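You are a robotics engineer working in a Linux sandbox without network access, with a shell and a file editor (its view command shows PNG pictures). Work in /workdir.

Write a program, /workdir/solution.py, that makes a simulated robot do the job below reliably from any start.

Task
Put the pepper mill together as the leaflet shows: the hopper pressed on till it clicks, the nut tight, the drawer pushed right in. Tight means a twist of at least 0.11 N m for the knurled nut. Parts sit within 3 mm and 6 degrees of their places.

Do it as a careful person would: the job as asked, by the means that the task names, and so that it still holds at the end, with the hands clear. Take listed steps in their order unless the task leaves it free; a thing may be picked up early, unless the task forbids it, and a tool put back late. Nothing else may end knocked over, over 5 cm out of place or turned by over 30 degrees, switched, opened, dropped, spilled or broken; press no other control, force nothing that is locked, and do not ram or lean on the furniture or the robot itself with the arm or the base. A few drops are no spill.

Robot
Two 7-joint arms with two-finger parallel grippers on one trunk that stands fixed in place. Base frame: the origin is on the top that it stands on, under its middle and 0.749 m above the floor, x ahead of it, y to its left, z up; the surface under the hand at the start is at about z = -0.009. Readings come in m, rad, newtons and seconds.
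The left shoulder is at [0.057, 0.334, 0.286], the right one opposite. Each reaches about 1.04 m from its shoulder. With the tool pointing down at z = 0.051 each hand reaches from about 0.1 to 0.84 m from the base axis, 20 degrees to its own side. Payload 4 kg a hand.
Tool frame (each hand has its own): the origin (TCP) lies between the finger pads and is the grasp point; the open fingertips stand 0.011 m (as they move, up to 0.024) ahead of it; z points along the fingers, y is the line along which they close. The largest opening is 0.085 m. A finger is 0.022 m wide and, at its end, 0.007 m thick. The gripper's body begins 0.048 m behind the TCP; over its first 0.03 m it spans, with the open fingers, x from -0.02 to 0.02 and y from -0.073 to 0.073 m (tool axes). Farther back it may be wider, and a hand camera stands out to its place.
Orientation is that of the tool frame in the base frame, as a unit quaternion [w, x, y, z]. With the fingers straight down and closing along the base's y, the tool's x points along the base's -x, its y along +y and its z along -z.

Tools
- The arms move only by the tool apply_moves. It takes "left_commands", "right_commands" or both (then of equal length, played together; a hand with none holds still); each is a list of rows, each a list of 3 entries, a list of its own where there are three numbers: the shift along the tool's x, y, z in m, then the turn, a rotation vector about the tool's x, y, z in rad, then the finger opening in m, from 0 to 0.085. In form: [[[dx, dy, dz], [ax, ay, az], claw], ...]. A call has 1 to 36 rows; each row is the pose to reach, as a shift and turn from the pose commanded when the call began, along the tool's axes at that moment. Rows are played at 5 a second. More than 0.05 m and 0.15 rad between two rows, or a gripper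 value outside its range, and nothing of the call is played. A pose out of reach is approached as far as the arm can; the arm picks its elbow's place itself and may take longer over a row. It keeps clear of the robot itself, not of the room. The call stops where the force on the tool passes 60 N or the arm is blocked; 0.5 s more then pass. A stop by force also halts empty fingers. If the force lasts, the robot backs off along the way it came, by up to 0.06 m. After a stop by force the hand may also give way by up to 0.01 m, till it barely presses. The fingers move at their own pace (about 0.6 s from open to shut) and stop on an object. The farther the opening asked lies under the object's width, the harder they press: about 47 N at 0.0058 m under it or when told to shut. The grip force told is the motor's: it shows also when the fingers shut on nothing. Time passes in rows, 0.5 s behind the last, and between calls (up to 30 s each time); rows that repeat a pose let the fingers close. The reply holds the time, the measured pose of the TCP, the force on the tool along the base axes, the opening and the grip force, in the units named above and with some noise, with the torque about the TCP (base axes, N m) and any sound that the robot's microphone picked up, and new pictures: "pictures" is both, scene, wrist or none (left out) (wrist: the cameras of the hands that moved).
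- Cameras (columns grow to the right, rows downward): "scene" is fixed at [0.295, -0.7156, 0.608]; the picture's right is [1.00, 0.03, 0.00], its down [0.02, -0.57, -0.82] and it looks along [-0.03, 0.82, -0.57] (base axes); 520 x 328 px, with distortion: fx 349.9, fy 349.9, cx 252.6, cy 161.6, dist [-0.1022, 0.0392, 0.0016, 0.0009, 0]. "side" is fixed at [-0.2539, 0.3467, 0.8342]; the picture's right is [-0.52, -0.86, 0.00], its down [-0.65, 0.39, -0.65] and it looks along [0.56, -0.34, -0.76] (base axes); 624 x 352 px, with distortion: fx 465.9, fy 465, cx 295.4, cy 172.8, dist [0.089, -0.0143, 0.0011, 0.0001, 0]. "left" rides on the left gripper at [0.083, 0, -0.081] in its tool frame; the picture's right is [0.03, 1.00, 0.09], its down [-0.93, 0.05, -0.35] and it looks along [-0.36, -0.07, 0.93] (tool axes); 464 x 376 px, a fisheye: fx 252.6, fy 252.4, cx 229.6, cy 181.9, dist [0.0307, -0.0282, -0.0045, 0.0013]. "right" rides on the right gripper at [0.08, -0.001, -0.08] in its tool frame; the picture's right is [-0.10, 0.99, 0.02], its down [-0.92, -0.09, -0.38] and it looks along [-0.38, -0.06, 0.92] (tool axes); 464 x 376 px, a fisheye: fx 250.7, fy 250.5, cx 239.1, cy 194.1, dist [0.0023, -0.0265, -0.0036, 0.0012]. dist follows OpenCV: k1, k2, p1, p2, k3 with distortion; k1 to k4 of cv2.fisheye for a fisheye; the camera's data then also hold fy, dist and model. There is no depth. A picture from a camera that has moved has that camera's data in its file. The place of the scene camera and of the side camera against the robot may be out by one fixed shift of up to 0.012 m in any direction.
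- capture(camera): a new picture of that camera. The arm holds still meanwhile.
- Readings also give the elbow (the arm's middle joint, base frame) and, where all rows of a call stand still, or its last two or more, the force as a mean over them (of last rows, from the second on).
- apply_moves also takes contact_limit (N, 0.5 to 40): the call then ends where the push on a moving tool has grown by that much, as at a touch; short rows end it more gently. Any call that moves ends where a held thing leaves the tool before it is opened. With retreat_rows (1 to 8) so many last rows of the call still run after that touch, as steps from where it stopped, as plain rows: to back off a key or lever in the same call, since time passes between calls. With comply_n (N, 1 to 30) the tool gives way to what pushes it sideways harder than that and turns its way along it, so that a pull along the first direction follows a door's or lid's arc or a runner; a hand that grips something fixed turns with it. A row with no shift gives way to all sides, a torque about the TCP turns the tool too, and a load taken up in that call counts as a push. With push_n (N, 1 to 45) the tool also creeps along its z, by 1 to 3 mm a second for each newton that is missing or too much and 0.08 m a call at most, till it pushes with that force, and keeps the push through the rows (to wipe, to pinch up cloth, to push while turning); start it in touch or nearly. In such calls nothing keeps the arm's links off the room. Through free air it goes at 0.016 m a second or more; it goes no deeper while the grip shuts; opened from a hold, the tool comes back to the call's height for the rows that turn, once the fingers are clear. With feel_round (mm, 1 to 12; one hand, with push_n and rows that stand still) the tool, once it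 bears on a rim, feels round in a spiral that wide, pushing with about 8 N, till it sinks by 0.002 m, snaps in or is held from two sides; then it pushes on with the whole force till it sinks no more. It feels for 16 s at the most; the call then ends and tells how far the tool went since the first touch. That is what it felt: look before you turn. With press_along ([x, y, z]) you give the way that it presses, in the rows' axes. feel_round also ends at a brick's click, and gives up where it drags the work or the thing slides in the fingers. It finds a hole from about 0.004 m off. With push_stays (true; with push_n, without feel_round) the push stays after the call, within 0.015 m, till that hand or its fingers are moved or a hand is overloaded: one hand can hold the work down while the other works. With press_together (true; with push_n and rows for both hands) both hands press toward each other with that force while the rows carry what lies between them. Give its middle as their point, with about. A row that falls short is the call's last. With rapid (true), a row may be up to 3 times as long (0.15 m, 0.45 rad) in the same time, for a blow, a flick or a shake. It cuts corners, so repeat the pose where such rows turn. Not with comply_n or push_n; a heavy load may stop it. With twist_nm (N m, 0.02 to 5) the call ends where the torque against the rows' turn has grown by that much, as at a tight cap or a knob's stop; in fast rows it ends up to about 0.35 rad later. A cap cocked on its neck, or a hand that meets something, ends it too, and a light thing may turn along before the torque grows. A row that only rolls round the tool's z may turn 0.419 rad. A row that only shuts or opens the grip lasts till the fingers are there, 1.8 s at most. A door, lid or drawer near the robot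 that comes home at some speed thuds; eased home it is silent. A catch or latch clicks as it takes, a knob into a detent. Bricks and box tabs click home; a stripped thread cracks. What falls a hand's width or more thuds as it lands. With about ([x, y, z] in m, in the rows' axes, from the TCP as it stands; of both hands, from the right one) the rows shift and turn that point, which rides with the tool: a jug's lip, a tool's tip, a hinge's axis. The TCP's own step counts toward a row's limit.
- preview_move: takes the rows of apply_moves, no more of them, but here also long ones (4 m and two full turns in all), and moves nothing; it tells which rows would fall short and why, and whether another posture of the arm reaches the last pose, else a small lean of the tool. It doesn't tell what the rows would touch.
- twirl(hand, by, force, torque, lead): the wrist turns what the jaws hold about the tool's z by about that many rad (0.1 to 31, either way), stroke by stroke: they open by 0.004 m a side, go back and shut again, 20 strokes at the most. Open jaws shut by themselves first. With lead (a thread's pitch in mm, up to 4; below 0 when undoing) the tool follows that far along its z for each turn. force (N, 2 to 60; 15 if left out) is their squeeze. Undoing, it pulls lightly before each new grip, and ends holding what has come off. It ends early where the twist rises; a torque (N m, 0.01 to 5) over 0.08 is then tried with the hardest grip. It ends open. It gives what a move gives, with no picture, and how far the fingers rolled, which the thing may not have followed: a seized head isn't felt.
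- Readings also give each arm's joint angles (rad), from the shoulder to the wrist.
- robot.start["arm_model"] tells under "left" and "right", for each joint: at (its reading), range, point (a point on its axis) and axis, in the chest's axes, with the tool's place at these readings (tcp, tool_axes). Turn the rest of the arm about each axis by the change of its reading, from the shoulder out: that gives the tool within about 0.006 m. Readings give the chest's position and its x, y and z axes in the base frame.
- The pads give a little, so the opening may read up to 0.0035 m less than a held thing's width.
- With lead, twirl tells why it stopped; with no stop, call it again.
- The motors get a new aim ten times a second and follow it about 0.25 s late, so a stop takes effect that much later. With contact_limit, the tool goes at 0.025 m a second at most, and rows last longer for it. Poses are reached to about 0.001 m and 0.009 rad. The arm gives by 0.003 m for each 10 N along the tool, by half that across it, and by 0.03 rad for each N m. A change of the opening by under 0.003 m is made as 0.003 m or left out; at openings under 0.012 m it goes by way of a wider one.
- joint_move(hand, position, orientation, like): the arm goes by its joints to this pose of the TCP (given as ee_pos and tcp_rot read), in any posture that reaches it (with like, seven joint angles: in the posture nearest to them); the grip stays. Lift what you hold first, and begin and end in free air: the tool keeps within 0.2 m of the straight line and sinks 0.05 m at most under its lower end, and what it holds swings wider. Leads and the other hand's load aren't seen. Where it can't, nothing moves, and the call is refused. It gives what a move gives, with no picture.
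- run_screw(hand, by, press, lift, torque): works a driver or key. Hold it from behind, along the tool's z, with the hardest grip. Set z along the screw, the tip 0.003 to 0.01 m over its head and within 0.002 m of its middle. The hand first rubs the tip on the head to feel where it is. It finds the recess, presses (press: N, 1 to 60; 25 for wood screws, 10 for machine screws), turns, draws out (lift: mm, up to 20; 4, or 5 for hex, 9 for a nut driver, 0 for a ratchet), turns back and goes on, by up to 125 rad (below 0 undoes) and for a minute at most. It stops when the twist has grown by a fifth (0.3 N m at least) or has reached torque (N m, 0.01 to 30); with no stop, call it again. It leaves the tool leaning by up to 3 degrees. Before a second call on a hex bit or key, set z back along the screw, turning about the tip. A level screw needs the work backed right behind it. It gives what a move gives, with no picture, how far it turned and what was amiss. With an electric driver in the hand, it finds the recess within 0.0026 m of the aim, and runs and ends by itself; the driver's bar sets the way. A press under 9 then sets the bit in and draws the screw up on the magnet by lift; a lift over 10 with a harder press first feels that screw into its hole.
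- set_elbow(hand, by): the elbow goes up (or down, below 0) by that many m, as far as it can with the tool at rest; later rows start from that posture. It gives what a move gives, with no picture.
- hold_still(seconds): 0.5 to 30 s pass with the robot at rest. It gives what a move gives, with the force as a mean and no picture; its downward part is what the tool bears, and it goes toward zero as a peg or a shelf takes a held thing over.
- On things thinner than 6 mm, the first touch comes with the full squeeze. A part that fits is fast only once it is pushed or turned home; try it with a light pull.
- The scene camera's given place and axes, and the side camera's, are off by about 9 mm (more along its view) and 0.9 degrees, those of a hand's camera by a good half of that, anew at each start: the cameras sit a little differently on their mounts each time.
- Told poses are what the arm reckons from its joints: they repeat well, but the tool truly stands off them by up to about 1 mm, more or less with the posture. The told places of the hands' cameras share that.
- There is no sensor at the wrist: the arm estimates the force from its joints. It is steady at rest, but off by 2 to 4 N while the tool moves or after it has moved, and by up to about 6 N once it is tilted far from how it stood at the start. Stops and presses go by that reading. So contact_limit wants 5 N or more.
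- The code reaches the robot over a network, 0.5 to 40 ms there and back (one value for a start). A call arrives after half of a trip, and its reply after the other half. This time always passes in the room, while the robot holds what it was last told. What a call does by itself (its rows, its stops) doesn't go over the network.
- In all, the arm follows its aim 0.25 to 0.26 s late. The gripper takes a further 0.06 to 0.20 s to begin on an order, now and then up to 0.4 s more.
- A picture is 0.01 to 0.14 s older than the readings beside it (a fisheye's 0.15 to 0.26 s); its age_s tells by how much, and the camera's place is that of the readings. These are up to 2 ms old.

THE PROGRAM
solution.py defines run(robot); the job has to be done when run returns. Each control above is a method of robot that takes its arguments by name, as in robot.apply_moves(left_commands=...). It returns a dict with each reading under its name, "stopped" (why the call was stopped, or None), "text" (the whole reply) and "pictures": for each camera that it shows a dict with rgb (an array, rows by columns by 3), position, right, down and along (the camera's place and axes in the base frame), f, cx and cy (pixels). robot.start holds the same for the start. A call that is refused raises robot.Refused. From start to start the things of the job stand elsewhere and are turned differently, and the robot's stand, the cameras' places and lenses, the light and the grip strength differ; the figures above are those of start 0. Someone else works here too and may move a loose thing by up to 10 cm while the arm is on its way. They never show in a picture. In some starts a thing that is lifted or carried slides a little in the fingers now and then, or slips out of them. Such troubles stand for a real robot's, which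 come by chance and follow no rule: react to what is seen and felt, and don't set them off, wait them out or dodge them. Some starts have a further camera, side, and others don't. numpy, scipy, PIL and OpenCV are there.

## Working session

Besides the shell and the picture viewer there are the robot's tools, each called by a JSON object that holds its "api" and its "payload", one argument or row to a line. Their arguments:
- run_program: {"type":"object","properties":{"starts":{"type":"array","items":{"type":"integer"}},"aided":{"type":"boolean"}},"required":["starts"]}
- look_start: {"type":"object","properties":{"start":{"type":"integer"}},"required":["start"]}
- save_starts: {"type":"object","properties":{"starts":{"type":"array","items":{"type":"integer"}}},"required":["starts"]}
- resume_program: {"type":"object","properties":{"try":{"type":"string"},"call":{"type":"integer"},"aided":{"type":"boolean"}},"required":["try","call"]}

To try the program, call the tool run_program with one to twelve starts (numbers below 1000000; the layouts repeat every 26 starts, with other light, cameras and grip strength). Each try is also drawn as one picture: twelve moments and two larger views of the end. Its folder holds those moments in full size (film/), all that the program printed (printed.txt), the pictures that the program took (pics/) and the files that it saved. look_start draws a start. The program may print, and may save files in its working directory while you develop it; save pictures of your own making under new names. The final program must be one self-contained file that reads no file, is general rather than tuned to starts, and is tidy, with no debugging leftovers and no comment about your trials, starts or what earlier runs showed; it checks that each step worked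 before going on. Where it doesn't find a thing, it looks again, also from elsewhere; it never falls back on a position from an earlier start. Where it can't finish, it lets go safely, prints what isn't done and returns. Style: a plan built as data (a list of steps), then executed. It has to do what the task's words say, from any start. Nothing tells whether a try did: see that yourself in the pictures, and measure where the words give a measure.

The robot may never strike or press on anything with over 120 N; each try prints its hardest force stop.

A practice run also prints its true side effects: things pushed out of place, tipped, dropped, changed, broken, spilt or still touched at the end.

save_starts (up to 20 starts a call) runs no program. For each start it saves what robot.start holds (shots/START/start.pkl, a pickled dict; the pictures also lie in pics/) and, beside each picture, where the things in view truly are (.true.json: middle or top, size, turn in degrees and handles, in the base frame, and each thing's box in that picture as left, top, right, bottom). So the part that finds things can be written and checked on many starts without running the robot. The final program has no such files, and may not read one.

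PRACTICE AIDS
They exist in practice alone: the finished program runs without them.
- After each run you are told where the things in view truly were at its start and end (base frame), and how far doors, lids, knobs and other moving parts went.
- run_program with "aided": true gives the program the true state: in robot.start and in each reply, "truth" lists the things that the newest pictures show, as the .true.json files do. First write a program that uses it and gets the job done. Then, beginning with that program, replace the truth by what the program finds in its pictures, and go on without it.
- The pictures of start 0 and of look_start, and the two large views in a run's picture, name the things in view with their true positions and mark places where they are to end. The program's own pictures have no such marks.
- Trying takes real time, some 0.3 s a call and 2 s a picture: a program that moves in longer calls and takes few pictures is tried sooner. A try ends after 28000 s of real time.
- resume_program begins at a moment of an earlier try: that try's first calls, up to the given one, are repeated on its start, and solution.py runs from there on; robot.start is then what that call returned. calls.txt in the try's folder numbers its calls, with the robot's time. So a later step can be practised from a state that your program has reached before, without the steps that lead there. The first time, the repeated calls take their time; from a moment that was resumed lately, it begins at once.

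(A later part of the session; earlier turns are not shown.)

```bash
        """Places on a grid over the known stretch of table, reaching this far beyond it."""
        spots = np.mgrid[-0.2:1.1:step, -0.9:0.9:step, table:table + 0.5].reshape(3, -1).T
        return spots[self.outside(spots) < beyond]

    def distance(self, points):
        indices''')
open('/workdir/dev/src/50_scene.py','w').write(s)
E
cat > dev/src/60_hands.py <<'E'


# ---------------------------------------------------------------------------- looking and handling

SAFE_HEIGHT = 0.37
STATIONS = [(0.37, 0.33, 0.0), (0.37, 0.33, -2.0), (0.62, 0.28, 0.0), (0.56, 0.2, 2.4),
            (0.5, 0.05, -1.5), (0.3, 0.08, 0.0), (0.18, 0.05, -1.5)]  # x, y, heading; mirrored on the right
LEANS = (0.0, 0.15, -0.15, 0.3, -0.3, 0.45, -0.45, 0.6, -0.6, 0.8, -0.8)
OUT = 100.0  # the strain of a pose that cannot be taken


@dataclass
class Hold:
    """Which arm takes a part and how, and to which pose it can bring it that way."""
    kind: Kind
    arm: Arm
    grip: Grip
    lean: float
    tool: np.ndarray  # in the part's frame
    goal: np.ndarray


class Handler:
    """Finds, picks up and puts down the parts, by poses that are in reach and have room."""

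    def __init__(self, robot):
        self.rig = Rig(robot)
        self.scene = Scene(self.rig.fixed_solids())
        self.worker = None  # the arm that works over the mill
        self.held = None
        self.barred = {arm: [] for arm in self.rig.arms}  # poses that an arm failed to take

    def strain(self, arm, tools, opening, but=(), extra=()):
        """How awkward tool poses are: 0 with room and reach to spare, OUT or more if impossible."""
        scene = self.scene
        postures, margin = arm.solve(tools)
        strain = np.where(margin > 0.02, 1 - ramp(margin, 0, 0.3), OUT)
        strain += 1.5 - 1.5 * ramp(postures[..., 5], 0.1, 0.4) + ramp(np.abs(postures[..., 4]), 1.1, 1.5)
        for pose_failed in self.barred[arm]:
            change = np.linalg.inv(pose_failed) @ tools
            strain += 4 * (length(place_of(change)) < 0.06) * (np.trace(change, axis1=-2, axis2=-1) > 3.95)
        inside = margin > 0.02
        if inside.any():
            centres, radii = arm.balls(tools[inside], opening)
            room = clearance(scene.solids(*but) + list(extra), centres, radii)
            room = np.minimum(room, (centres[..., 2] - radii - scene.table)[:, radii > 0.01].min(1))
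            own = clearance(scene.fixed + list(extra), centres, radii)
            cost = OUT * (room < 0.001) + 3 * (1 - ramp(room, 0, 0.012)) + 3 * (1 - ramp(own, 0, 0.035))
            if scene.clutter:
                cost += (0.012 - clearance([scene.clutter], centres, radii)).clip(0) * 200
            strain[inside] += cost
        return strain

    def in_the_way(self, arm):
        return self.scene.solids() + self.rig.other(arm).solids() + [self.scene.clutter] * bool(self.scene.clutter)

    def park(self, arm):
        arm.park(self.in_the_way(arm))

    def go(self, arm, tool, alone=True):
        if alone:
            self.park(self.rig.other(arm))
        try:
            arm.travel(tool, self.in_the_way(arm))
        except Setback:
            self.barred[arm].append(tool)
            raise

    def look(self, arm):
        picture = self.rig.call("capture", camera=arm.name)["pictures"][arm.name]
        fingers = hand_balls(arm.width)
        fingers = fingers[fingers[:, 2] > -0.09]
        columns = [(*each.shoulder[:2], z, 0.048) for each in self.rig.arms for z in np.arange(0.04, 0.3, 0.04)]
        hidden = np.vstack([np.c_[carry(arm.tool, fingers[:, :3]), fingers[:, 3] + 0.001], columns])
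        first = 6 * self.rig.arms.index(arm)
        view = View(picture, self.scene.gauge[first:first + 6], hidden)
        keep(self, arm, picture, hidden)  # DEBUG
        return view

    def viewpoint(self, arm, target, heading, backs):
        """The best pose from which the hand points at a target with its camera on a given side."""
        back, lean, toward = (grid.ravel() for grid in np.meshgrid(backs, (0, 0.25, 0.5, 0.75), around(8)))
        tools = pose(target, hand_axes(heading, lean, toward)) @ pose(-back[:, None] * UP)
        cost = self.strain(arm, tools, arm.width) + 3 * lean + 10 * (back - backs[0])
        cost += OUT * (tools[:, 2, 3] < target[2] + backs[0] - 0.02)
        sight = np.linspace(target + 0.01 * UP, carry(tools, [CAMERA])[:, 0], 20, axis=1)
        cost += OUT * (clearance(self.scene.fixed + self.scene.boards, sight, 0.004) < 0)
        return cost.min(), tools[cost.argmin()]

    def tour(self, arm, viewpoints):
        """Views from those viewpoints that can be taken, in the order that spares the wrist."""
        tools = sorted((tool for cost, tool in viewpoints if cost < 8), key=lambda tool: arm.solve(tool)[0][6])
        views = []
        for tool in tools[::-1] if arm.posture[6] > 0 else tools:
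            self.go(arm, tool)
            views.append(self.look(arm))
        if not views:
            raise Setback(f"the {arm.name} hand has no place to look from")
        return views

    def look_round(self, arm, target, backs=(0.06, 0.1, 0.15)):
        """Views of a target from two opposite sides."""
        options = [self.viewpoint(arm, target, heading, backs) for heading in around(12)]
        pairs = zip(options[:6], options[6:])
        return self.tour(arm, min(pairs, key=lambda pair: sum(min(cost, 8) for cost, _ in pair)))

    def overlook(self, target):
        """Views of a place from high above, by the arm that gets there best."""
        backs = SAFE_HEIGHT + np.array([0, 0.05, 0.12])
        costs = [sum(min(self.viewpoint(arm, target, heading, backs)[0], 8) for heading in around(6))
                 for arm in self.rig.arms]
        if min(costs) >= 48:
            return []
        arm = self.rig.arms[np.argmin(costs)]
        self.open_wide(arm)
        return self.look_round(arm, target, backs)

    def open_wide(self, arm):
        if arm.claw < WIDE_OPEN and not (self.held and self.held.arm is arm):
            self.rise(arm, WIDE_OPEN)
            arm.fingers(WIDE_OPEN)

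    def rise(self, arm, opening):
        """Lifts the hand till it has room for this opening."""
        lifts = np.arange(0, 0.2, 0.02)
        roomy = arm.room(shifted(arm.tool, lifts[:, None] * UP), self.scene.solids(), opening) > 0.012
        if roomy.argmax():
            arm.nudge(lifts[roomy.argmax()] * UP, 0.02)

    def find(self, kind):
        """Searches the table from above, going outward from where the part was last seen."""
        scene, views = self.scene, []
        last = scene.places.get(kind, scene.places.get(CASE, pose((0.3, 0, 0))))
        spots = scene.clutter.spots(scene.table, 0.04, 0.13)
        spots = spots[scene.vacant(kind, spots + 0.004 * UP)]
        spots = spots[np.argsort(length(spots - place_of(last)))]
        while len(spots) and len(views) < 24:
            target, spots = spots[0], spots[length(spots - spots[0]) > 0.07]
            fresh = self.overlook(target)
            if fresh:
                chart = scene.chart(kind, fresh, target, 0.33)
                if scene.search(kind, chart):
                    return
                views += chart.views
                spots = spots[tones_at(views, spots)[1] < 0.5]
        raise Setback(f"the {kind.name} was not found")

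    def inspect(self, arm, kind):
        """Measures a part from close by, and sees whether the things round it have been moved."""
        scene = self.scene
        points = scene.points_of(kind)
        target = np.r_[(points.min(0) + points.max(0))[:2] / 2, points[:, 2].max()]
        self.open_wide(arm)
        views = self.look_round(arm, target)
        if not scene.track(kind, views):
            self.find(kind)
            raise Setback(f"the {kind.name} was not where it had been seen")
        for other, frame in list(scene.places.items()):
            if other is not kind and other.patches and tones_at(views, scene.points_of(other))[1].min() > 0.15:
                if scene.likeness(other, frame, views) < 0.15:
                    scene.search(other, scene.chart(other, views, place_of(frame), 0.17))
        return views

    def choose_hold(self, kind, goals, costs=0.0, arms=None, grips=None, leans=LEANS):
        """The easiest way to take a part to one of the goals, each a run of its poses; or None."""
        scene, best, least = self.scene, None, 14.0
        frame, but = scene.places[kind], (kind, BLOCK) if kind is SPINDLE else (kind,)
        raised = shifted(frame, np.outer((0, 0.05), UP))[:, None]
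        for lean, arm, grip in itertools.product(leans, arms or self.rig.arms, grips or kind.grips):
            width, holds = grip.width * MM * scene.size, grip.holds(scene.size, lean)
            taking = self.strain(arm, raised @ holds, width + grip.spare * MM, but).max(0)
            taking += 4 * abs(lean) + (lean != 0) + 0.5 * (arm is not self.worker) + 1.5 * kind.grips.index(grip)
            for index in np.argsort(taking)[:3 if kind.sides == 0 else 8]:
                if taking[index] < least:
                    total = self.strain(arm, goals @ holds[index], width + 0.008, but).max(1) + costs
                    if taking[index] + total.min() < least:
                        least = taking[index] + total.min()
                        best = Hold(kind, arm, grip, lean, holds[index], goals[total.argmin(), -1])
        note("hold", kind.name, best and (best.arm.name, best.lean, best.grip.width), round(least, 2))  # DEBUG
        return best

    def take(self, hold, views):
        """Picks a part up, after a last look from just above it."""
        scene, kind, arm = self.scene, hold.kind, hold.arm
        width = hold.grip.width * MM * scene.size
        above = max(0.045, scene.points_of(kind)[:, 2].max() - scene.table - hold.grip.z * MM + 0.02) * UP
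        self.go(arm, shifted(scene.places[kind] @ hold.tool, above))
        seen = BLOCK if kind is SPINDLE else kind
        view, before = self.look(arm), scene.places[seen]
        if tones_at([view], scene.points_of(seen))[1].mean() > 0.03:
            if not scene.track(seen, [view]) or length(place_of(scene.places[seen] - before)) > 0.005:
                raise Setback(f"the {seen.name} has moved")
            scene.places[seen] = scene.measure(seen, before, views + [view], learn=seen is not NUT)[0]
        if kind is SPINDLE:
            scene.places[kind] = shifted(scene.places[kind], place_of(scene.places[seen] - before))
        check(self, seen)  # DEBUG
        tool = scene.places[kind] @ hold.tool
        arm.fingers(width + hold.grip.spare * MM)
        try:
            tool = self.reach_down(hold, tool)
        except Setback:
            self.barred[arm].append(tool)
            raise
        arm.fingers(width - 0.008)
        note("grip", kind.name, round(arm.width * 1000, 1), round(width * 1000, 1), step_between(tool, arm.tool)[0] * 1000)  # DEBUG
        if abs(arm.width - width + 0.0008) > 0.003:
            raise Setback(f"the fingers did not close on the {kind.name} as they should")
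        frame = tool @ np.linalg.inv(hold.tool)
        closing = arm.tool[:3, 1]
        frame = shifted(frame, closing * (place_of(arm.tool - tool) @ closing))
        hold.tool, self.held = np.linalg.inv(frame) @ arm.tool, hold
        points = scene.points_of(kind, np.linalg.inv(hold.tool))
        points = points[::len(points) // 60 + 1]
        arm.load = np.c_[points, np.full(len(points), 0.001)]
        del scene.places[kind]
        if arm.nudge(0.03 * UP, 0.01) or arm.width < width - 0.004:
            raise Setback(f"the {kind.name} did not come up")

    def reach_down(self, hold, tool):
        """Lowers the open hand round a part; for a flat part, it feels for the table."""
        arm, width = hold.arm, hold.grip.width * MM * self.scene.size
        if hold.grip.z > 2:
            arm.home_in(tool)
        else:
            arm.home_in(shifted(tool, 0.002 * UP))
            if arm.creep(shifted(tool, -0.01 * UP), 0.001, 6):
                rise = hold.grip.z * MM + fingertips(width) - fingertips(arm.width)
                note("table felt", (arm.tool[2, 3] + rise - tool[2, 3]) * 1000)  # DEBUG
                if arm.tool[2, 3] + rise > tool[2, 3] + 0.0035:
                    raise Setback(f"the fingers came down on the {hold.kind.name}")
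                tool = shifted(tool, (arm.tool[2, 3] + rise - tool[2, 3]) * UP)
            arm.nudge(0.009 * UP, 0.01)
            for gap in (0.003, 0.001, 0.0):
                arm.line(shifted(tool, gap * UP))
        if not arm.is_at(tool, 0.0025, 0.04):
            raise Setback(f"the {arm.name} hand did not get down to the {hold.kind.name}")
        return tool

    @property
    def held_frame(self):
        return self.held.arm.tool @ np.linalg.inv(self.held.tool)

    def let_go(self, spare=0.012):
        arm, self.held = self.held.arm, None
        arm.load = arm.load[:0]
        arm.fingers(arm.width + spare)

    def put_down(self, frame):
        hold = self.held
        tool = frame @ hold.tool
        self.go(hold.arm, shifted(tool, 0.03 * UP))
        if not hold.arm.creep(shifted(tool, 0.005 * UP), 0.005):
            hold.arm.creep(shifted(tool, -0.001 * UP), 0.001, 6)
        self.scene.places[hold.kind] = frame
        self.let_go(hold.grip.spare * MM)
        hold.arm.nudge(0.05 * UP, 0.015)

    def free_spots(self, kind, radius):
        """Places on the table for a part, and for each how cramped it would stand there."""
        scene = self.scene
        spots = scene.clutter.spots(scene.table, 0.025, 0.0)
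        gap = clearance(scene.solids(kind) + [scene.clutter], spots[:, None] + 0.01 * UP, radius)
        return spots[gap > 0.006], 2 - 2 * ramp(gap[gap > 0.006], 0, 0.045)

    def upright_strain(self, arm, spots, height, but=()):
        """For each spot, the mean strain of an upright hand that turns round above it."""
        tools = pose(spots[:, None] + height * UP, hand_axes(around(12)))
        return np.sort(self.strain(arm, tools, 0.05, but).clip(None, 6), 1)[:, :9].mean(1)

    def handy_places(self, kind):
        """Poses on the table from which the worker can take a part well, and their costs."""
        spots, costs = self.free_spots(kind, length(kind.shape.points[:, :2]).max())
        costs += 2 * self.upright_strain(self.worker, spots, 0.03, [kind])
        costs += 2 * length(spots - place_of(self.scene.places[CASE]))
        best = np.argsort(costs)[:40]
        goals = pose(spots[best, None], about(2, around(12)))
        return goals.reshape(-1, 1, 4, 4), np.repeat(costs[best], 12)

    def fetch(self, kind, goals, **limits):
        """Looks at a part and picks it up so that it can reach a goal; tells whether there is a way.

        `goals` is called anew after the look and gives the runs of poses and their costs.
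        """
        scene, seen = self.scene, BLOCK if kind is SPINDLE else kind
        if seen not in scene.places:
            self.find(seen)
        arms, views = None, None
        for _ in range(2):
            if kind is SPINDLE:
                scene.places[kind] = shifted(scene.places[BLOCK], 0.0048 * scene.size * UP)
            hold = self.choose_hold(kind, *goals(), arms=arms, **limits)
            if hold is None:
                return False
            if views is None:
                arms, before = [hold.arm], scene.places[seen]
                views = self.inspect(hold.arm, seen)
                if length(place_of(scene.places[seen] - before)) > 0.025:
                    raise Setback(f"the {seen.name} has been moved")
        self.take(hold, views)
        return True
E
cat > dev/src/70_steps.py <<'E'


# ---------------------------------------------------------------------------- the steps

DRAWER_OUT, DRAWER_LET_GO, DRAWER_HOME = 88, 34, 5.5  # its middle's distance from the mill's axis, mm
SEARCH = np.vstack([np.zeros(3), 0.0008 * level(around(6)), 0.0016 * level(around(8))])


class Assembler(Handler):
    """The steps of the job. Each checks its own result and raises a Setback if that is amiss."""

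    def survey(self):
        scene, views = self.scene, []
        for arm in self.rig.arms:
            arm.nudge(max(0.01, SAFE_HEIGHT - arm.tool[2, 3]) * UP)
        for arm in self.rig.arms:
            for x, y, heading in STATIONS:
                heading *= arm.side
                self.go(arm, pose((x, y * arm.side, SAFE_HEIGHT), hand_axes(heading, 0.18, heading)))
                views.append(self.look(arm))
        scene.study(views)
        count = len(views)
        for frame in list(scene.places.values()):
            if tones_at(views, place_of(frame))[1] < 1.3:
                views += self.overlook(place_of(frame))
        if len(views) > count:
            scene.study(views)
        for kind in ON_THE_TABLE:
            if kind not in scene.places:
                self.find(kind)
        scene.clutter = Clutter(views, scene.table, scene.solids())

    def feel_table(self):
        scene = self.scene
        spots, costs = self.free_spots(None, 0.02)
        costs = [costs + self.upright_strain(arm, spots, 0.03) + 2 * length(spots - place_of(scene.places[CASE]))
                 for arm in self.rig.arms]
        side, index = np.unravel_index(np.argmin(costs), np.shape(costs))
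        arm, spot = self.rig.arms[side], spots[index]
        tools = pose(spot + fingertips(0) * UP, hand_axes(around(12)))
        tool = tools[self.strain(arm, tools, 0).argmin()]
        self.go(arm, shifted(tool, 0.1 * UP))
        if tones_at([self.look(arm)], spot + disc(0, 0, 5, 15, 25))[0][:, BARE].mean() < 0.8:
            self.barred[arm] += list(tools)
            raise Setback("something lies where the table was to be felt")
        arm.fingers(0)
        arm.line(shifted(tool, 0.035 * UP), 0.02)
        arm.creep(shifted(tool, -0.025 * UP), 0.003)
        if not self.rig.reply["stopped"] or arm.tool[2, 3] > tool[2, 3] + 0.02:
            raise Setback("the table was not felt where it was seen")
        note("table", scene.table, arm.tool[2, 3] - fingertips(0))  # DEBUG
        scene.set_table(arm.tool[2, 3] - fingertips(0))
        arm.nudge(0.1 * UP, 0.02)

    def find_front(self):
        """Looks at the four faces of the case to see which has the drawer's opening."""
        scene = self.scene
        faces = [scene.in_mill(z=80, turn=turn) for turn in around(4)]
        for arm in self.rig.arms:
            self.open_wide(arm)
        options = {arm: [min((self.viewpoint(arm, place_of(face) + 0.07 * level(heading), heading, (0.06, 0.1, 0.15))
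                              for heading in yaw_of(face) + np.array([0, 0.4, -0.4])), key=lambda option: option[0])
                         for face in faces] for arm in self.rig.arms}
        arm = min(options, key=lambda arm: sum(min(cost, 8) for cost, _ in options[arm]))
        views = self.tour(arm, options[arm])
        if not scene.track(CASE, views[-1:]):
            self.find(CASE)
        if length(place_of(scene.in_mill(z=80) - faces[0])) > 0.015:
            raise Setback("the case has been moved")
        scene.places[CASE] = scene.measure(CASE, scene.places[CASE], views, learn=True)[0]
        shades = [scene.lintel_shade(scene.in_mill(turn=turn), views) for turn in around(4)]
        note("shades", shades)  # DEBUG
        fronts = [turn for turn, shade in zip(around(4), shades) if (shade or 0) > 0.25]
        fronts = fronts or [turn for turn, shade in zip(around(4), shades) if shade is None]
        if len(fronts) == 1:
            scene.places[CASE] = scene.in_mill(turn=fronts[0])
        check(self, CASE)  # DEBUG
        return len(fronts) == 1

    def post_poses(self, worker, spot, but=()):
        """Poses in which the other hand's shut fingers stand in the way of the crank, and their strain."""
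        size, helper = self.scene.size, self.rig.other(worker)
        toward, lean, roll = (grid.ravel() for grid in np.meshgrid(around(24), (1.2, 1.35, 1.5), around(4)))
        tools = pose(spot + (141 * UP - 47 * level(toward)) * MM * size, hand_axes(toward + roll, lean, toward))
        tools = tools @ pose(-fingertips(0) * UP)
        over = pose(spot + 0.16 * size * UP, hand_axes(bearing(spot - worker.shoulder)))
        sweep = worker.solids(over) + [rod(place_of(over) + 0.068 * UP, place_of(over) + 0.2 * UP, 0.105)]
        strain = np.maximum(self.strain(helper, tools, 0, (*but, CASE), sweep),
                            self.strain(helper, shifted(tools, 0.06 * UP), 0, (*but, CASE)))
        return tools, strain + 0.3 * np.abs(np.sin(roll))

    def lane_strain(self, frames, but):
        """For poses of the case, the strain of sliding the drawer in."""
        size, grip = self.scene.size, DRAWER.grips[0]
        lane = frames[:, None] @ pose(np.outer((DRAWER_OUT, DRAWER_HOME + 20), (MM * size, 0, 0)) + 0.01 * UP)
        holds = np.array([grip.holds(size, lean * way)[index] for lean in (0.3, 0.45, 0.6)
                          for index, way in ((0, -1), (1, 1))])
        strain = np.min([self.strain(arm, lane[:, :, None] @ holds, 0.075, but).max(1).min(1)
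                         for arm in self.rig.arms], 0)
        gap = clearance(self.scene.solids(*but) + [self.scene.clutter], self.scene.points_of(DRAWER, lane[:, 0]), 0)
        return strain + 8 * (1 - ramp(gap, 0, 0.02))

    def work_places(self):
        """Poses of the case at which the job can be done, with their costs and workers; its own is first."""
        scene, here = self.scene, self.scene.places[CASE]
        gone = (CASE, SPINDLE, RING, HOPPER, LID, CRANK, NUT)
        spots, costs = self.free_spots(CASE, 0.066 * scene.size)
        spots, costs = np.vstack([place_of(here), spots]), np.r_[-1.5, costs + 3 * length(spots - place_of(here))]
        upright = np.array([sum(self.upright_strain(arm, spots, z, gone) for z in (0.11, 0.19))
                            for arm in self.rig.arms])
        options = []
        for index in [0, *1 + np.argsort((costs + upright.min(0))[1:])[:40]]:
            both = [upright[side, index] + self.post_poses(arm, spots[index], gone)[1].min()
                    for side, arm in enumerate(self.rig.arms)]
            frames = pose(spots[index], about(2, yaw_of(here) + around(16 if index else 1)))
            total = costs[index] + min(both) + self.lane_strain(frames, (*gone, DRAWER))
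            options += [(frame, cost, self.rig.arms[np.argmin(both)]) for frame, cost in zip(frames, total)]
        return options[:1] + sorted(options[1:], key=lambda option: option[1])[:150]

    def stand_case(self):
        """Sees to it that the case stands where both hands can work on it."""
        for moves in range(3):
            front_known = self.find_front()
            options = self.work_places()
            note("places", [(o[0][:2, 3], round(float(yaw_of(o[0])), 2), round(o[1], 2), o[2].name) for o in options[:2]])  # DEBUG
            _, cost, self.worker = options[0]
            frames, costs, _ = map(np.array, zip(*options[1:]))
            if front_known and cost < costs.min() + moves:
                return
            if self.fetch(CASE, lambda: (frames[:, None], costs - costs.min())):
                self.put_down(self.held.goal)
            elif front_known and cost < OUT / 2:
                return
        raise Setback("there is no place to work on the case")

    def pick_for_mill(self, kind, route):
        """Picks a part up so that it can follow a route in the mill; if need be, by way of a handier place."""
        if self.held:
            return
        limits = dict(grips=kind.grips[:1], leans=LEANS if kind in (SPINDLE, DRAWER) else [0.0])
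        for _ in range(3):
            if self.fetch(kind, lambda: (route(), 0.0), **limits):
                return
            if kind is SPINDLE or not self.fetch(kind, lambda: self.handy_places(kind)):
                break
            self.put_down(self.held.goal)
        raise Setback(f"there is no way to take the {kind.name} to the mill")

    def sight_mill(self, arm, tools):
        """Measures the case from these tool poses, which stand over it."""
        scene, views, before = self.scene, [], self.scene.places[CASE]
        for tool in tools:
            self.go(arm, tool)
            view = self.look(arm)
            views.append(view.without(scene.points_of(self.held.kind, self.held_frame)) if self.held else view)
            if not scene.track(CASE, views[-1:]):
                self.find(CASE)
            if length(place_of(scene.places[CASE] - before)) > 0.02:
                raise Setback("the case has been moved")
        scene.places[CASE] = scene.measure(CASE, scene.places[CASE], views, learn=len(views) > 1)[0]
        check(self, CASE)  # DEBUG
        return views

    def hover(self):
        """Brings the held part over the mill and measures the case from two sides; returns the part's turn."""
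        scene, hold = self.scene, self.held
        height, turn = 97 if hold.kind is SPINDLE else 158, yaw_of(hold.goal) - yaw_of(scene.places[CASE])
        tools = scene.in_mill(z=height, turn=turn + around(12)) @ hold.tool
        cost = self.strain(hold.arm, tools, hold.arm.width) + 1.5 * np.cos(around(12))
        views = self.sight_mill(hold.arm, tools[sorted({cost.argmin(), 0}, reverse=True)])
        return turn, views

    def lower_into_seat(self, tries):
        """Lowers the held part at one (shift, turn) after another till it sinks to its seat."""
        scene, hold, arm, kind = self.scene, self.held, self.held.arm, self.held.kind
        for shift, turn in tries:
            def tool(height):
                return shifted(scene.in_mill(z=height, turn=turn) @ hold.tool, shift)

            arm.line(tool(kind.entry + 14), 0.012)
            arm.home_in(tool(kind.entry + 3))
            touched = arm.creep(tool(kind.seat - 3))
            proud = (self.held_frame - scene.in_mill(z=kind.seat))[2, 3]
            note("lower", kind.name, shift * 1000, round(turn, 2), touched, round(proud * 1000, 1), (arm.tool - tool(0))[:2, 3] * 1000, arm.reading("contact_force"))  # DEBUG
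            if proud < 0.0028:
                return turn
            arm.nudge((tool(kind.entry + 12) - arm.tool)[2, 3] * UP, 0.008)
        raise Setback(f"the {kind.name} did not go into its seat")

    def press_till_click(self, arm):
        for force in (14, 24, 36):
            if "snap" in self.rig.heard or "click" in self.rig.heard:
                break
            arm.rest(12, push_n=force)
        note("heard", self.rig.heard, force)  # DEBUG

    def mount(self, kind):
        """Puts a part on the mill's axis."""
        scene = self.scene
        top = 97 if kind is SPINDLE else 158
        self.pick_for_mill(kind, lambda: np.stack([scene.in_mill(z=z, turn=around(12)) for z in (top + 10, top)], 1))
        arm = self.held.arm
        turn, views = self.hover()
        self.rig.heard = ""
        if kind is CRANK:
            turn = self.lower_into_seat((np.zeros(3), turn + 0.1 * step) for step in range(-8, 8))
        else:
            self.lower_into_seat((shift, turn) for shift in SEARCH)
        if kind is HOPPER:
            self.press_till_click(arm)
        self.let_go()
        scene.mounted[kind] = spun(pose(kind.seat * MM * scene.size * UP), turn)
        arm.nudge((scene.in_mill(z=205) - arm.tool)[2, 3] * UP, 0.015)
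        arm.fingers(WIDE_OPEN)
        self.look(arm)

    def over_mill(self, arm, height):
        """The upright poses over the mill's axis and their strain."""
        tools = pose(place_of(self.scene.in_mill(z=height)), hand_axes(around(12)))
        return tools, self.strain(arm, tools, arm.width, [CASE])

    def sight_crank(self):
        """Measures the case and the way that the crank points."""
        scene, arm = self.scene, self.worker
        self.open_wide(arm)
        tools, strain = self.over_mill(arm, 215)
        first = (strain[:6] + strain[6:]).argmin()
        views = self.sight_mill(arm, sorted(tools[[first, first + 6]], key=lambda t: abs(arm.solve(t)[0] - arm.posture)[6]))
        knob = disc(56.6, 20, 3, 7) * scene.size
        found = []
        for turn, droop in itertools.product(around(24), (0.05, 0.2)):
            guess = scene.in_mill(z=CRANK.seat + 1, turn=turn) @ pose(axes=about(1, droop))
            if tones_at(views, carry(guess, knob))[0][:, WARM].mean() > 0.5:
                found.append(scene.fit(CRANK.shape, guess, views, 0.008, free=(3, 4, 5)))
        frame, support = max(found, key=lambda entry: entry[1], default=(None, 0))
        note("crank", sorted(round(s, 2) for _, s in found)[::-1][:5], found and np.degrees([yaw_of(frame), tilt_of(frame)]))  # DEBUG
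        if support < 0.25:
            raise Setback("the crank is not seen on the mill")
        scene.mounted[CRANK] = np.linalg.inv(scene.places[CASE]) @ frame
        return frame

    def round_nut(self, tool):
        """Sets the worker's open fingers round the nut."""
        self.go(self.worker, shifted(tool, 0.035 * UP), alone=False)
        self.worker.fingers(0.034)
        self.worker.home_in(tool)

    def tighten_nut(self):
        """Screws the nut down while the other hand keeps the crank from turning along."""
        scene, arm, helper = self.scene, self.worker, self.rig.other(self.worker)
        crank = self.sight_crank()
        posts, strain = self.post_poses(arm, place_of(scene.places[CASE]))
        ahead = (yaw_of(crank) - bearing(-posts[:, :3, 2])) % (2 * np.pi)
        strain += 0.05 * ahead + OUT * (np.abs(wrap(ahead)) < 0.6)
        note("post", strain.min(), posts[strain.argmin()][:3].round(2).tolist(), helper.solve(posts[strain.argmin()]))  # DEBUG
        if strain.min() > OUT / 2:
            raise Setback("no hand can hold the crank")
        post = posts[strain.argmin()]
        helper.fingers(0)
        self.go(helper, shifted(post, 0.05 * UP))
        helper.home_in(post)
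        height, tight = NUT.seat + 2.5 + fingertips(0.0215) / MM, 0
        for _ in range(8):
            middle = place_of(scene.in_mill(z=height))
            self.round_nut(pose(middle, hand_axes(bearing(middle - arm.shoulder))))
            start = arm.tool
            reply = self.rig.call("twirl", hand=arm.name, by=12, force=20, torque=0.22, lead=1.0)
            note("twirl", reply["stopped"], reply.get("fingers rolled"), (arm.tool - start)[:3, 3] * 1000, arm.tool[:2, 2], self.rig.heard)  # DEBUG
            height = max(height + (arm.tool - start)[2, 3] / MM, 159)
            tight = tight + 1 if "torque" in str(reply["stopped"]) else 0
            arm.nudge(0.05 * UP, 0.015)
            if tight == 2:
                break
            scene.track(CASE, [self.look(arm)])
        self.park(arm)
        helper.nudge(0.006 * level(bearing(post[:3, 2]) + np.pi / 2) - 0.01 * post[:3, 2], 0.006)
        helper.nudge(0.05 * UP, 0.015)
        self.park(helper)
        if tight < 2:
            raise Setback("the nut did not come tight")

    def point_crank(self):
        """Turns the spindle by its nut till the crank points as on the leaflet."""
        scene, arm = self.scene, self.worker
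        for _ in range(4):
            crank = self.sight_crank()
            turn = wrap(yaw_of(scene.places[CASE]) + np.pi / 2 - yaw_of(crank))
            if abs(turn) < 0.04:
                return
            tools = self.over_mill(arm, 160)[0]
            runs = tools[:, None] @ pose(axes=about(2, np.linspace(0, -turn, int(abs(turn) / 0.13) + 2)))
            rolls = arm.solve(runs)[0][..., 6]
            run = runs[(self.strain(arm, runs, 0.034, [CASE]).max(1) + OUT * (np.ptp(rolls, axis=1) > 4)).argmin()]
            self.round_nut(run[0])
            arm.fingers(0.0215 * scene.size - 0.002)
            arm.follow(run[1:])
            arm.fingers(0.034)
            arm.nudge(0.05 * UP, 0.015)
        raise Setback("the crank does not point as on the leaflet")

    def insert_drawer(self):
        """Slides the drawer as far into the case as the fingers can follow."""
        scene = self.scene
        self.pick_for_mill(DRAWER, lambda: np.array([[scene.in_mill(x, DRAWER.seat + z) for x, z in (
            (DRAWER_OUT, 50), (DRAWER_OUT, 0), (DRAWER_LET_GO, 0))]]))
        hold, arm = self.held, self.held.arm

        def tool(x, z):
            return scene.in_mill(x, DRAWER.seat + z) @ hold.tool

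        self.sight_mill(arm, [tool(DRAWER_OUT + 20, 130), tool(DRAWER_OUT + 10, 70)])
        front = scene.places[CASE][:3, 0]
        self.go(arm, tool(DRAWER_OUT, 10))
        arm.home_in(tool(78, 3), front)
        arm.creep(tool(78, -4), 0.001, 6)
        floor = (arm.tool - tool(78, 0))[2, 3] / MM + 0.8
        note("floor", floor)  # DEBUG
        arm.nudge(0.006 * UP)
        arm.home_in(tool(76, floor), front)
        touched = arm.creep(tool(DRAWER_LET_GO, floor), 0.003)
        note("slid", touched, arm.reading("contact_force"))  # DEBUG
        self.let_go()
        scene.mounted[DRAWER] = np.linalg.inv(scene.places[CASE]) @ scene.in_mill(DRAWER_LET_GO, DRAWER.seat)
        arm.nudge(0.03 * front - 0.04 * arm.tool[:3, 2], 0.012)

    def sight_drawer(self, arm):
        """Measures the case from the front, and returns how far the drawer stands out of it."""
        scene = self.scene
        self.open_wide(arm)
        front = yaw_of(scene.places[CASE])
        options = [self.viewpoint(arm, place_of(scene.in_mill(100, 70)), front + turn, (0.05, 0.09, 0.13))
                   for turn in (0, 0.5, -0.5, 1.0, -1.0)]
        views = self.sight_mill(arm, [tool for cost, tool in sorted(options, key=lambda o: o[0])[:2]])
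        face = box((33.7, 39), 62.2, (0, 35.7)) + drum(7.4, 48.3, 54.3).at(0, 18.3, about(1, np.pi / 2))
        found = [scene.fit(face, scene.in_mill(x, DRAWER.seat), views, 0.004, blockers=scene.solids_of(CASE)[2:3])
                 for x in np.arange(DRAWER_HOME, 60, 5)]
        frame, support = max(found, key=lambda entry: entry[1])
        seat = np.linalg.inv(scene.places[CASE]) @ frame
        note("drawer", [round(s, 2) for _, s in found], place_of(seat) * 1000 / scene.size, yaw_of(seat))  # DEBUG
        if support < 0.2:
            raise Setback("the drawer is not seen in the case")
        scene.mounted[DRAWER] = seat
        return seat[0, 3] - DRAWER_HOME * MM * scene.size

    def push_drawer(self):
        """Pushes the drawer home by its knob, with shut fingers."""
        scene = self.scene
        lean, roll = (grid.ravel() for grid in np.meshgrid((0.3, 0.45, 0.6, 0.8), around(4)))
        fingers = pose(axes=hand_axes(roll, lean, np.pi)) @ pose(-fingertips(0) * UP)

        def strain(arm):
            return np.max([self.strain(arm, scene.in_mill(x, 25) @ fingers, 0, [CASE], scene.solids_of(CASE)[2:3])
                           for x in (68, 115)], 0) + 2 * np.abs(lean - 0.6) + np.abs(np.cos(roll)) * 0.3

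        arm = min(self.rig.arms, key=lambda arm: strain(arm).min() + length(place_of(arm.tool - scene.in_mill())))
        out = self.sight_drawer(arm)
        push = fingers[strain(arm).argmin()]
        arm.fingers(0)
        self.go(arm, scene.in_mill(82 + out / MM, 25) @ push)
        touched = arm.creep(scene.in_mill(58, 25) @ push, 0.003, 15)
        note("pushed", touched, arm.reading("contact_force"), self.rig.heard)  # DEBUG
        arm.nudge(0.025 * scene.places[CASE][:3, 0], 0.01)
        if self.sight_drawer(arm) > 0.0015:
            raise Setback("the drawer is not right in")

    def withdraw(self):
        for arm in sorted(self.rig.arms, key=lambda arm: -arm.tool[2, 3]):
            self.park(arm)

    def recover(self):
        """After a setback: frees the hands, so that the step can begin anew."""
        hold = self.held
        if hold and hold.arm.width < hold.grip.width * MM * self.scene.size - 0.005:
            self.scene.places[hold.kind] = pose((*place_of(self.held_frame)[:2], self.scene.table))
            self.let_go()
        for arm in sorted(self.rig.arms, key=lambda arm: -arm.tool[2, 3]):
            if not self.held and arm.width > arm.claw + 0.002:
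                arm.fingers(arm.width + 0.012)
            self.rise(arm, arm.width)
        if self.held and hold.kind is not SPINDLE:
            goals, costs = self.handy_places(hold.kind)
            self.put_down(goals[(costs + self.strain(hold.arm, goals[:, 0] @ hold.tool, hold.arm.width + 0.016)).argmin(), 0])


@dataclass
class Step:
    """What is to be the case afterward, the action that brings it about, and its arguments."""
    aim: str
    action: callable
    arguments: tuple = ()
    tries: int = 5


PLAN = [
    Step("the parts found", Assembler.survey, tries=2),
    Step("the table's height felt", Assembler.feel_table),
    Step("the case in reach of both hands", Assembler.stand_case),
    Step("the spindle in the case", Assembler.mount, (SPINDLE,)),
    Step("the burr ring in the case", Assembler.mount, (RING,)),
    Step("the hopper clicked on", Assembler.mount, (HOPPER,)),
    Step("the lid on the hopper", Assembler.mount, (LID,)),
    Step("the crank on the spindle's square", Assembler.mount, (CRANK,)),
    Step("the nut on the thread", Assembler.mount, (NUT,)),
    Step("the nut tight", Assembler.tighten_nut),
    Step("the crank pointing as on the leaflet", Assembler.point_crank),
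    Step("the drawer in its opening", Assembler.insert_drawer),
    Step("the drawer right in", Assembler.push_drawer),
    Step("the hands clear", Assembler.withdraw),
]


def carry_out(assembler, step):
    """Tries a step till it has worked; tells whether it has."""
    for attempt in range(step.tries):
        try:
            note("==", step.aim, assembler.rig.readings["time"], CALLS[0])  # DEBUG
            if attempt:
                assembler.recover()
            step.action(assembler, *step.arguments)
            return True
        except Setback as setback:
            print(f"{step.aim}: {setback}")
            note("!!", setback)  # DEBUG
    return False


def run(robot):
    assembler = Assembler(robot)
    for number, step in enumerate(PLAN):
        if not carry_out(assembler, step):
            print("Not done:", "; ".join(left.aim for left in PLAN[number:-1]))
            carry_out(assembler, PLAN[-1])
            return
    print("The pepper mill is put together.")
E
cat > dev/debug.py <<'E'


import pickle,traceback,time
np.set_printoptions(precision=2,suppress=True,linewidth=170,legacy='1.25')
LOG=[];CALLS=[0];KEPT=[];TRUTH={}
TN={CASE:'pepper mill case',DRAWER:'pepper drawer',BLOCK:'spindle block',HOPPER:'brass hopper',LID:'hopper lid',CRANK:'crank',RING:'burr ring',NUT:'knurled nut',SPINDLE:'grinder spindle'}
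def note(*a): LOG.append(f"[{CALLS[0]}] "+' '.join(str(x) for x in a))
def keep(H,arm,picture,hidden):
    h=H.held
    KEPT.append(dict(call=CALLS[0],cam=arm.name,picture=dict(picture),hidden=hidden,tool=arm.tool,width=arm.width,gauge=H.scene.gauge.copy(),truth=dict(TRUTH),
        places={k.name:f.copy() for k,f in H.scene.places.items()},mounted={k.name:f.copy() for k,f in H.scene.mounted.items()},held=h and (h.kind.name,h.tool.copy())))
    if h and TN[h.kind] in TRUTH:
        t=TRUTH[TN[h.kind]];P=h.kind.shape.points;c=carry(H.held_frame,[(P.min(0)+P.max(0))/2*H.scene.size])[0]
        note('  in hand',len(KEPT)-1,h.kind.name,(t['centre']-c)@arm.tool[:3,:3]*1000,'tilt',t['tilt'])
def check(H,k):
    if TN[k] not in TRUTH: return
    t=TRUTH[TN[k]];y=np.radians(t['yaw']);c=np.array(t['centre']);f=H.scene.places[k]
    if k is CRANK: c=c-(t['size'][0]-t['size'][1])/2*level(y)
    if k in(DRAWER,CASE): y-=np.pi/2
    if k is DRAWER: c=c-0.0095*level(y)
    c[2]=t['foot_top_z'][0];note('  err',k.name,(f[:3,3]-c)*1000,round(np.degrees(wrap(yaw_of(f)-y)),1) if k.sides else '')
_call=Rig.call
def call(self,control,**a):
    CALLS[0]+=1;r=_call(self,control,**a)
    for t in r.get('truth',[]): TRUTH[t['name']]=t
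    odd=[k for k in r if 'reach' in k or 'short' in k]
    if odd or r.get('heard') or control=='joint_move' or (r['stopped'] and 'as much as was asked' not in r['stopped']): note('  >',control,r['stopped'],odd,r.get('heard',''))
    return r
Rig.call=call
_run=run
def run(robot):
    t=time.process_time()
    try: _run(robot)
    except Exception:
        LOG.append(traceback.format_exc());print(traceback.format_exc()[-500:])
    finally:
        note('cpu',time.process_time()-t);open('log.txt','w').write('\n'.join(LOG)+'\n');pickle.dump(KEPT,open('kept.pkl','wb'))
E
python - <<'E'
s=open('/workdir/dev/src/20_arm.py').read()
a=s.index("    def solids(self):");b=s.index("    def rows(")
s=s[:a]+'''    def solids(self, tool=None):
        """The arm above its column, as it stands or with the tool in another pose."""
        elbow = self.reading("elbow") if tool is None else self.links(self.solve(tool)[0])[0]
        palm, wrist = carry(self.tool if tool is None else tool, [(0, 0, -0.05), (0, 0, -WRIST_TO_TCP)])
        return [rod(self.shoulder, elbow, 0.06), rod(elbow, wrist, 0.06), rod(wrist, palm, 0.06)]

    def balls(self, tools, opening):
        """Centres and radii of balls that cover the hand, its load and the forearm in each pose."""
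        balls = np.vstack([hand_balls(opening), self.load])
        elbow, wrist, _ = self.links(self.solve(tools)[0])
        forearm = np.linspace(elbow, wrist, 5, endpoint=False, axis=-2)
        return np.concatenate([carry(tools, balls[:, :3]), forearm], -2), np.r_[balls[:, 3], [0.055] * 5]

    def room(self, tools, solids, opening=None):
        return clearance(solids, *self.balls(tools, self.width if opening is None else opening))

'''+s[b:]
s=s.replace("WIDE_OPEN = 0.085\n","WIDE_OPEN = 0.085\nCAMERA = (0.082, 0, -0.08)\n")
open('/workdir/dev/src/20_arm.py','w').write(s)
E
cat > dev/build.sh <<'E'
#!/bin/bash
cd /workdir
if [ "$1" = final ]; then cat dev/src/*.py | grep -v '# DEBUG$' > solution.py; else cat dev/src/*.py dev/debug.py $1 > solution.py; fi
python -c "import solution" && wc -l solution.py; rm -rf __pycache__
E
chmod +x dev/build.sh; dev/build.sh; df -h /workdir | tail -1
```

```text
1810 solution.py
/dev/vda        252G  3.1G   79G   4% /
```

{"api": "run_program", "payload": {
  "starts": [9,10],
  "aided": true
}}

```text
start 9: the program ran to its end; ended at 104 s after 59 calls; force stops 0; side effects: none; picture: runs/022_start9/film.png
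truly, at the start (base frame, m): pepper mill case middle [0.347, -0.052, 0.034], turned 20.0 degrees; grinder spindle middle [0.524, -0.046, 0.046], turned -134.0 degrees; burr ring middle [0.216, -0.021, 0.004], turned 103.0 degrees; hopper lid middle [0.465, -0.232, -0.001], turned -54.0 degrees; crank middle [0.362, -0.203, 0.01], turned 66.0 degrees; pepper drawer middle [0.241, -0.109, 0.012], turned 117.0 degrees; brass hopper middle [0.117, -0.15, 0.01], turned -109.0 degrees; knurled nut middle [0.248, 0.028, 0.003], turned -104.0 degrees; pepper mill leaflet middle [0.431, 0.21, 0.135], turned -6.0 degrees; spindle block middle [0.524, -0.046, 0.004], turned -11.0 degrees; brass finial middle [0.612, -0.048, 0.004], turned 52.0 degrees; brass finial middle [0.646, -0.081, 0.004], turned 17.0 degrees; pillar candle middle [0.723, 0.038, 0.024], turned 23.0 degrees; brass finial middle [0.698, -0.054, 0.004], turned -1.0 degrees; wide pane middle [0.77, -0.049, 0.056], turned 92.0 degrees
truly, at the end (base frame, m): pepper mill case middle [0.347, -0.052, 0.034], turned 20.0 degrees; grinder spindle middle [0.524, -0.046, 0.046], turned -134.0 degrees; burr ring middle [0.216, -0.021, 0.004], turned 103.0 degrees; hopper lid middle [0.465, -0.232, -0.001], turned -54.0 degrees; crank middle [0.362, -0.203, 0.01], turned 66.0 degrees; pepper drawer middle [0.241, -0.109, 0.012], turned 117.0 degrees; brass hopper middle [0.117, -0.15, 0.01], turned -109.0 degrees; knurled nut middle [0.248, 0.028, 0.003], turned -104.0 degrees
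[..., :3, :3] @ about(2, np.pi)
           ~~~~~^^^^^^^^^^^^^^^^^^
  File "solution.py", line 57, in about
    return rotation(np.multiply.outer(angle, np.eye(3)[axis]))
  File "solution.py", line 52, in rotation
    return Rotation.from_rotvec(vector).as_matrix()
           ~~~~~~~~~~~~~~~~~~~~^^^^^^^^
  File "scipy/spatial/transform/_rotation.pyx", line 1280, in scipy.spatial.transform._rotation.Rotation.from_rotvec
ValueError: Expected `rot_vec` to have shape (3,) or (N, 3), got (186, 12, 3)

start 10: the program ran to its end; ended at 106 s after 61 calls; force stops 0; side effects: none; picture: runs/022_start10/film.png
truly, at the start (base frame, m): pepper mill case middle [0.306, -0.11, 0.029], turned -93.0 degrees; grinder spindle middle [0.521, -0.011, 0.041], turned -106.0 degrees; burr ring middle [0.421, -0.205, 0.0], turned -16.0 degrees; hopper lid middle [0.444, -0.021, -0.004], turned -139.0 degrees; crank middle [0.504, 0.091, 0.007], turned 116.0 degrees; pepper drawer middle [0.234, 0.049, 0.008], turned 37.0 degrees; brass hopper middle [0.174, -0.32, 0.007], turned -170.0 degrees; knurled nut middle [0.233, -0.202, -0.001], turned -137.0 degrees; spindle block middle [0.521, -0.011, 0.0], turned -11.0 degrees; pepper mill leaflet middle [0.462, 0.262, 0.129], turned 9.0 degrees; pillar candle middle [0.707, 0.025, 0.024], turned -36.0 degrees; brass finial middle [0.681, -0.035, 0.0], turned 40.0 degrees; brass finial middle [0.688, -0.08, 0.0], turned -9.0 degrees
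truly, at the end (base frame, m): pepper mill case middle [0.306, -0.11, 0.029], turned -93.0 degrees; grinder spindle middle [0.521, -0.011, 0.041], turned -106.0 degrees; burr ring middle [0.421, -0.205, 0.0], turned -16.0 degrees; hopper lid middle [0.444, -0.021, -0.004], turned -139.0 degrees; crank middle [0.504, 0.091, 0.007], turned 116.0 degrees; pepper drawer middle [0.234, 0.049, 0.008], turned 37.0 degrees; brass hopper middle [0.174, -0.32, 0.007], turned -170.0 degrees; knurled nut middle [0.233, -0.202, -0.001], turned -137.0 degrees
[..., :3, :3] @ about(2, np.pi)
           ~~~~~^^^^^^^^^^^^^^^^^^
  File "solution.py", line 57, in about
    return rotation(np.multiply.outer(angle, np.eye(3)[axis]))
  File "solution.py", line 52, in rotation
    return Rotation.from_rotvec(vector).as_matrix()
           ~~~~~~~~~~~~~~~~~~~~^^^^^^^^
  File "scipy/spatial/transform/_rotation.pyx", line 1280, in scipy.spatial.transform._rotation.Rotation.from_rotvec
ValueError: Expected `rot_vec` to have shape (3,) or (N, 3), got (220, 12, 3)
```

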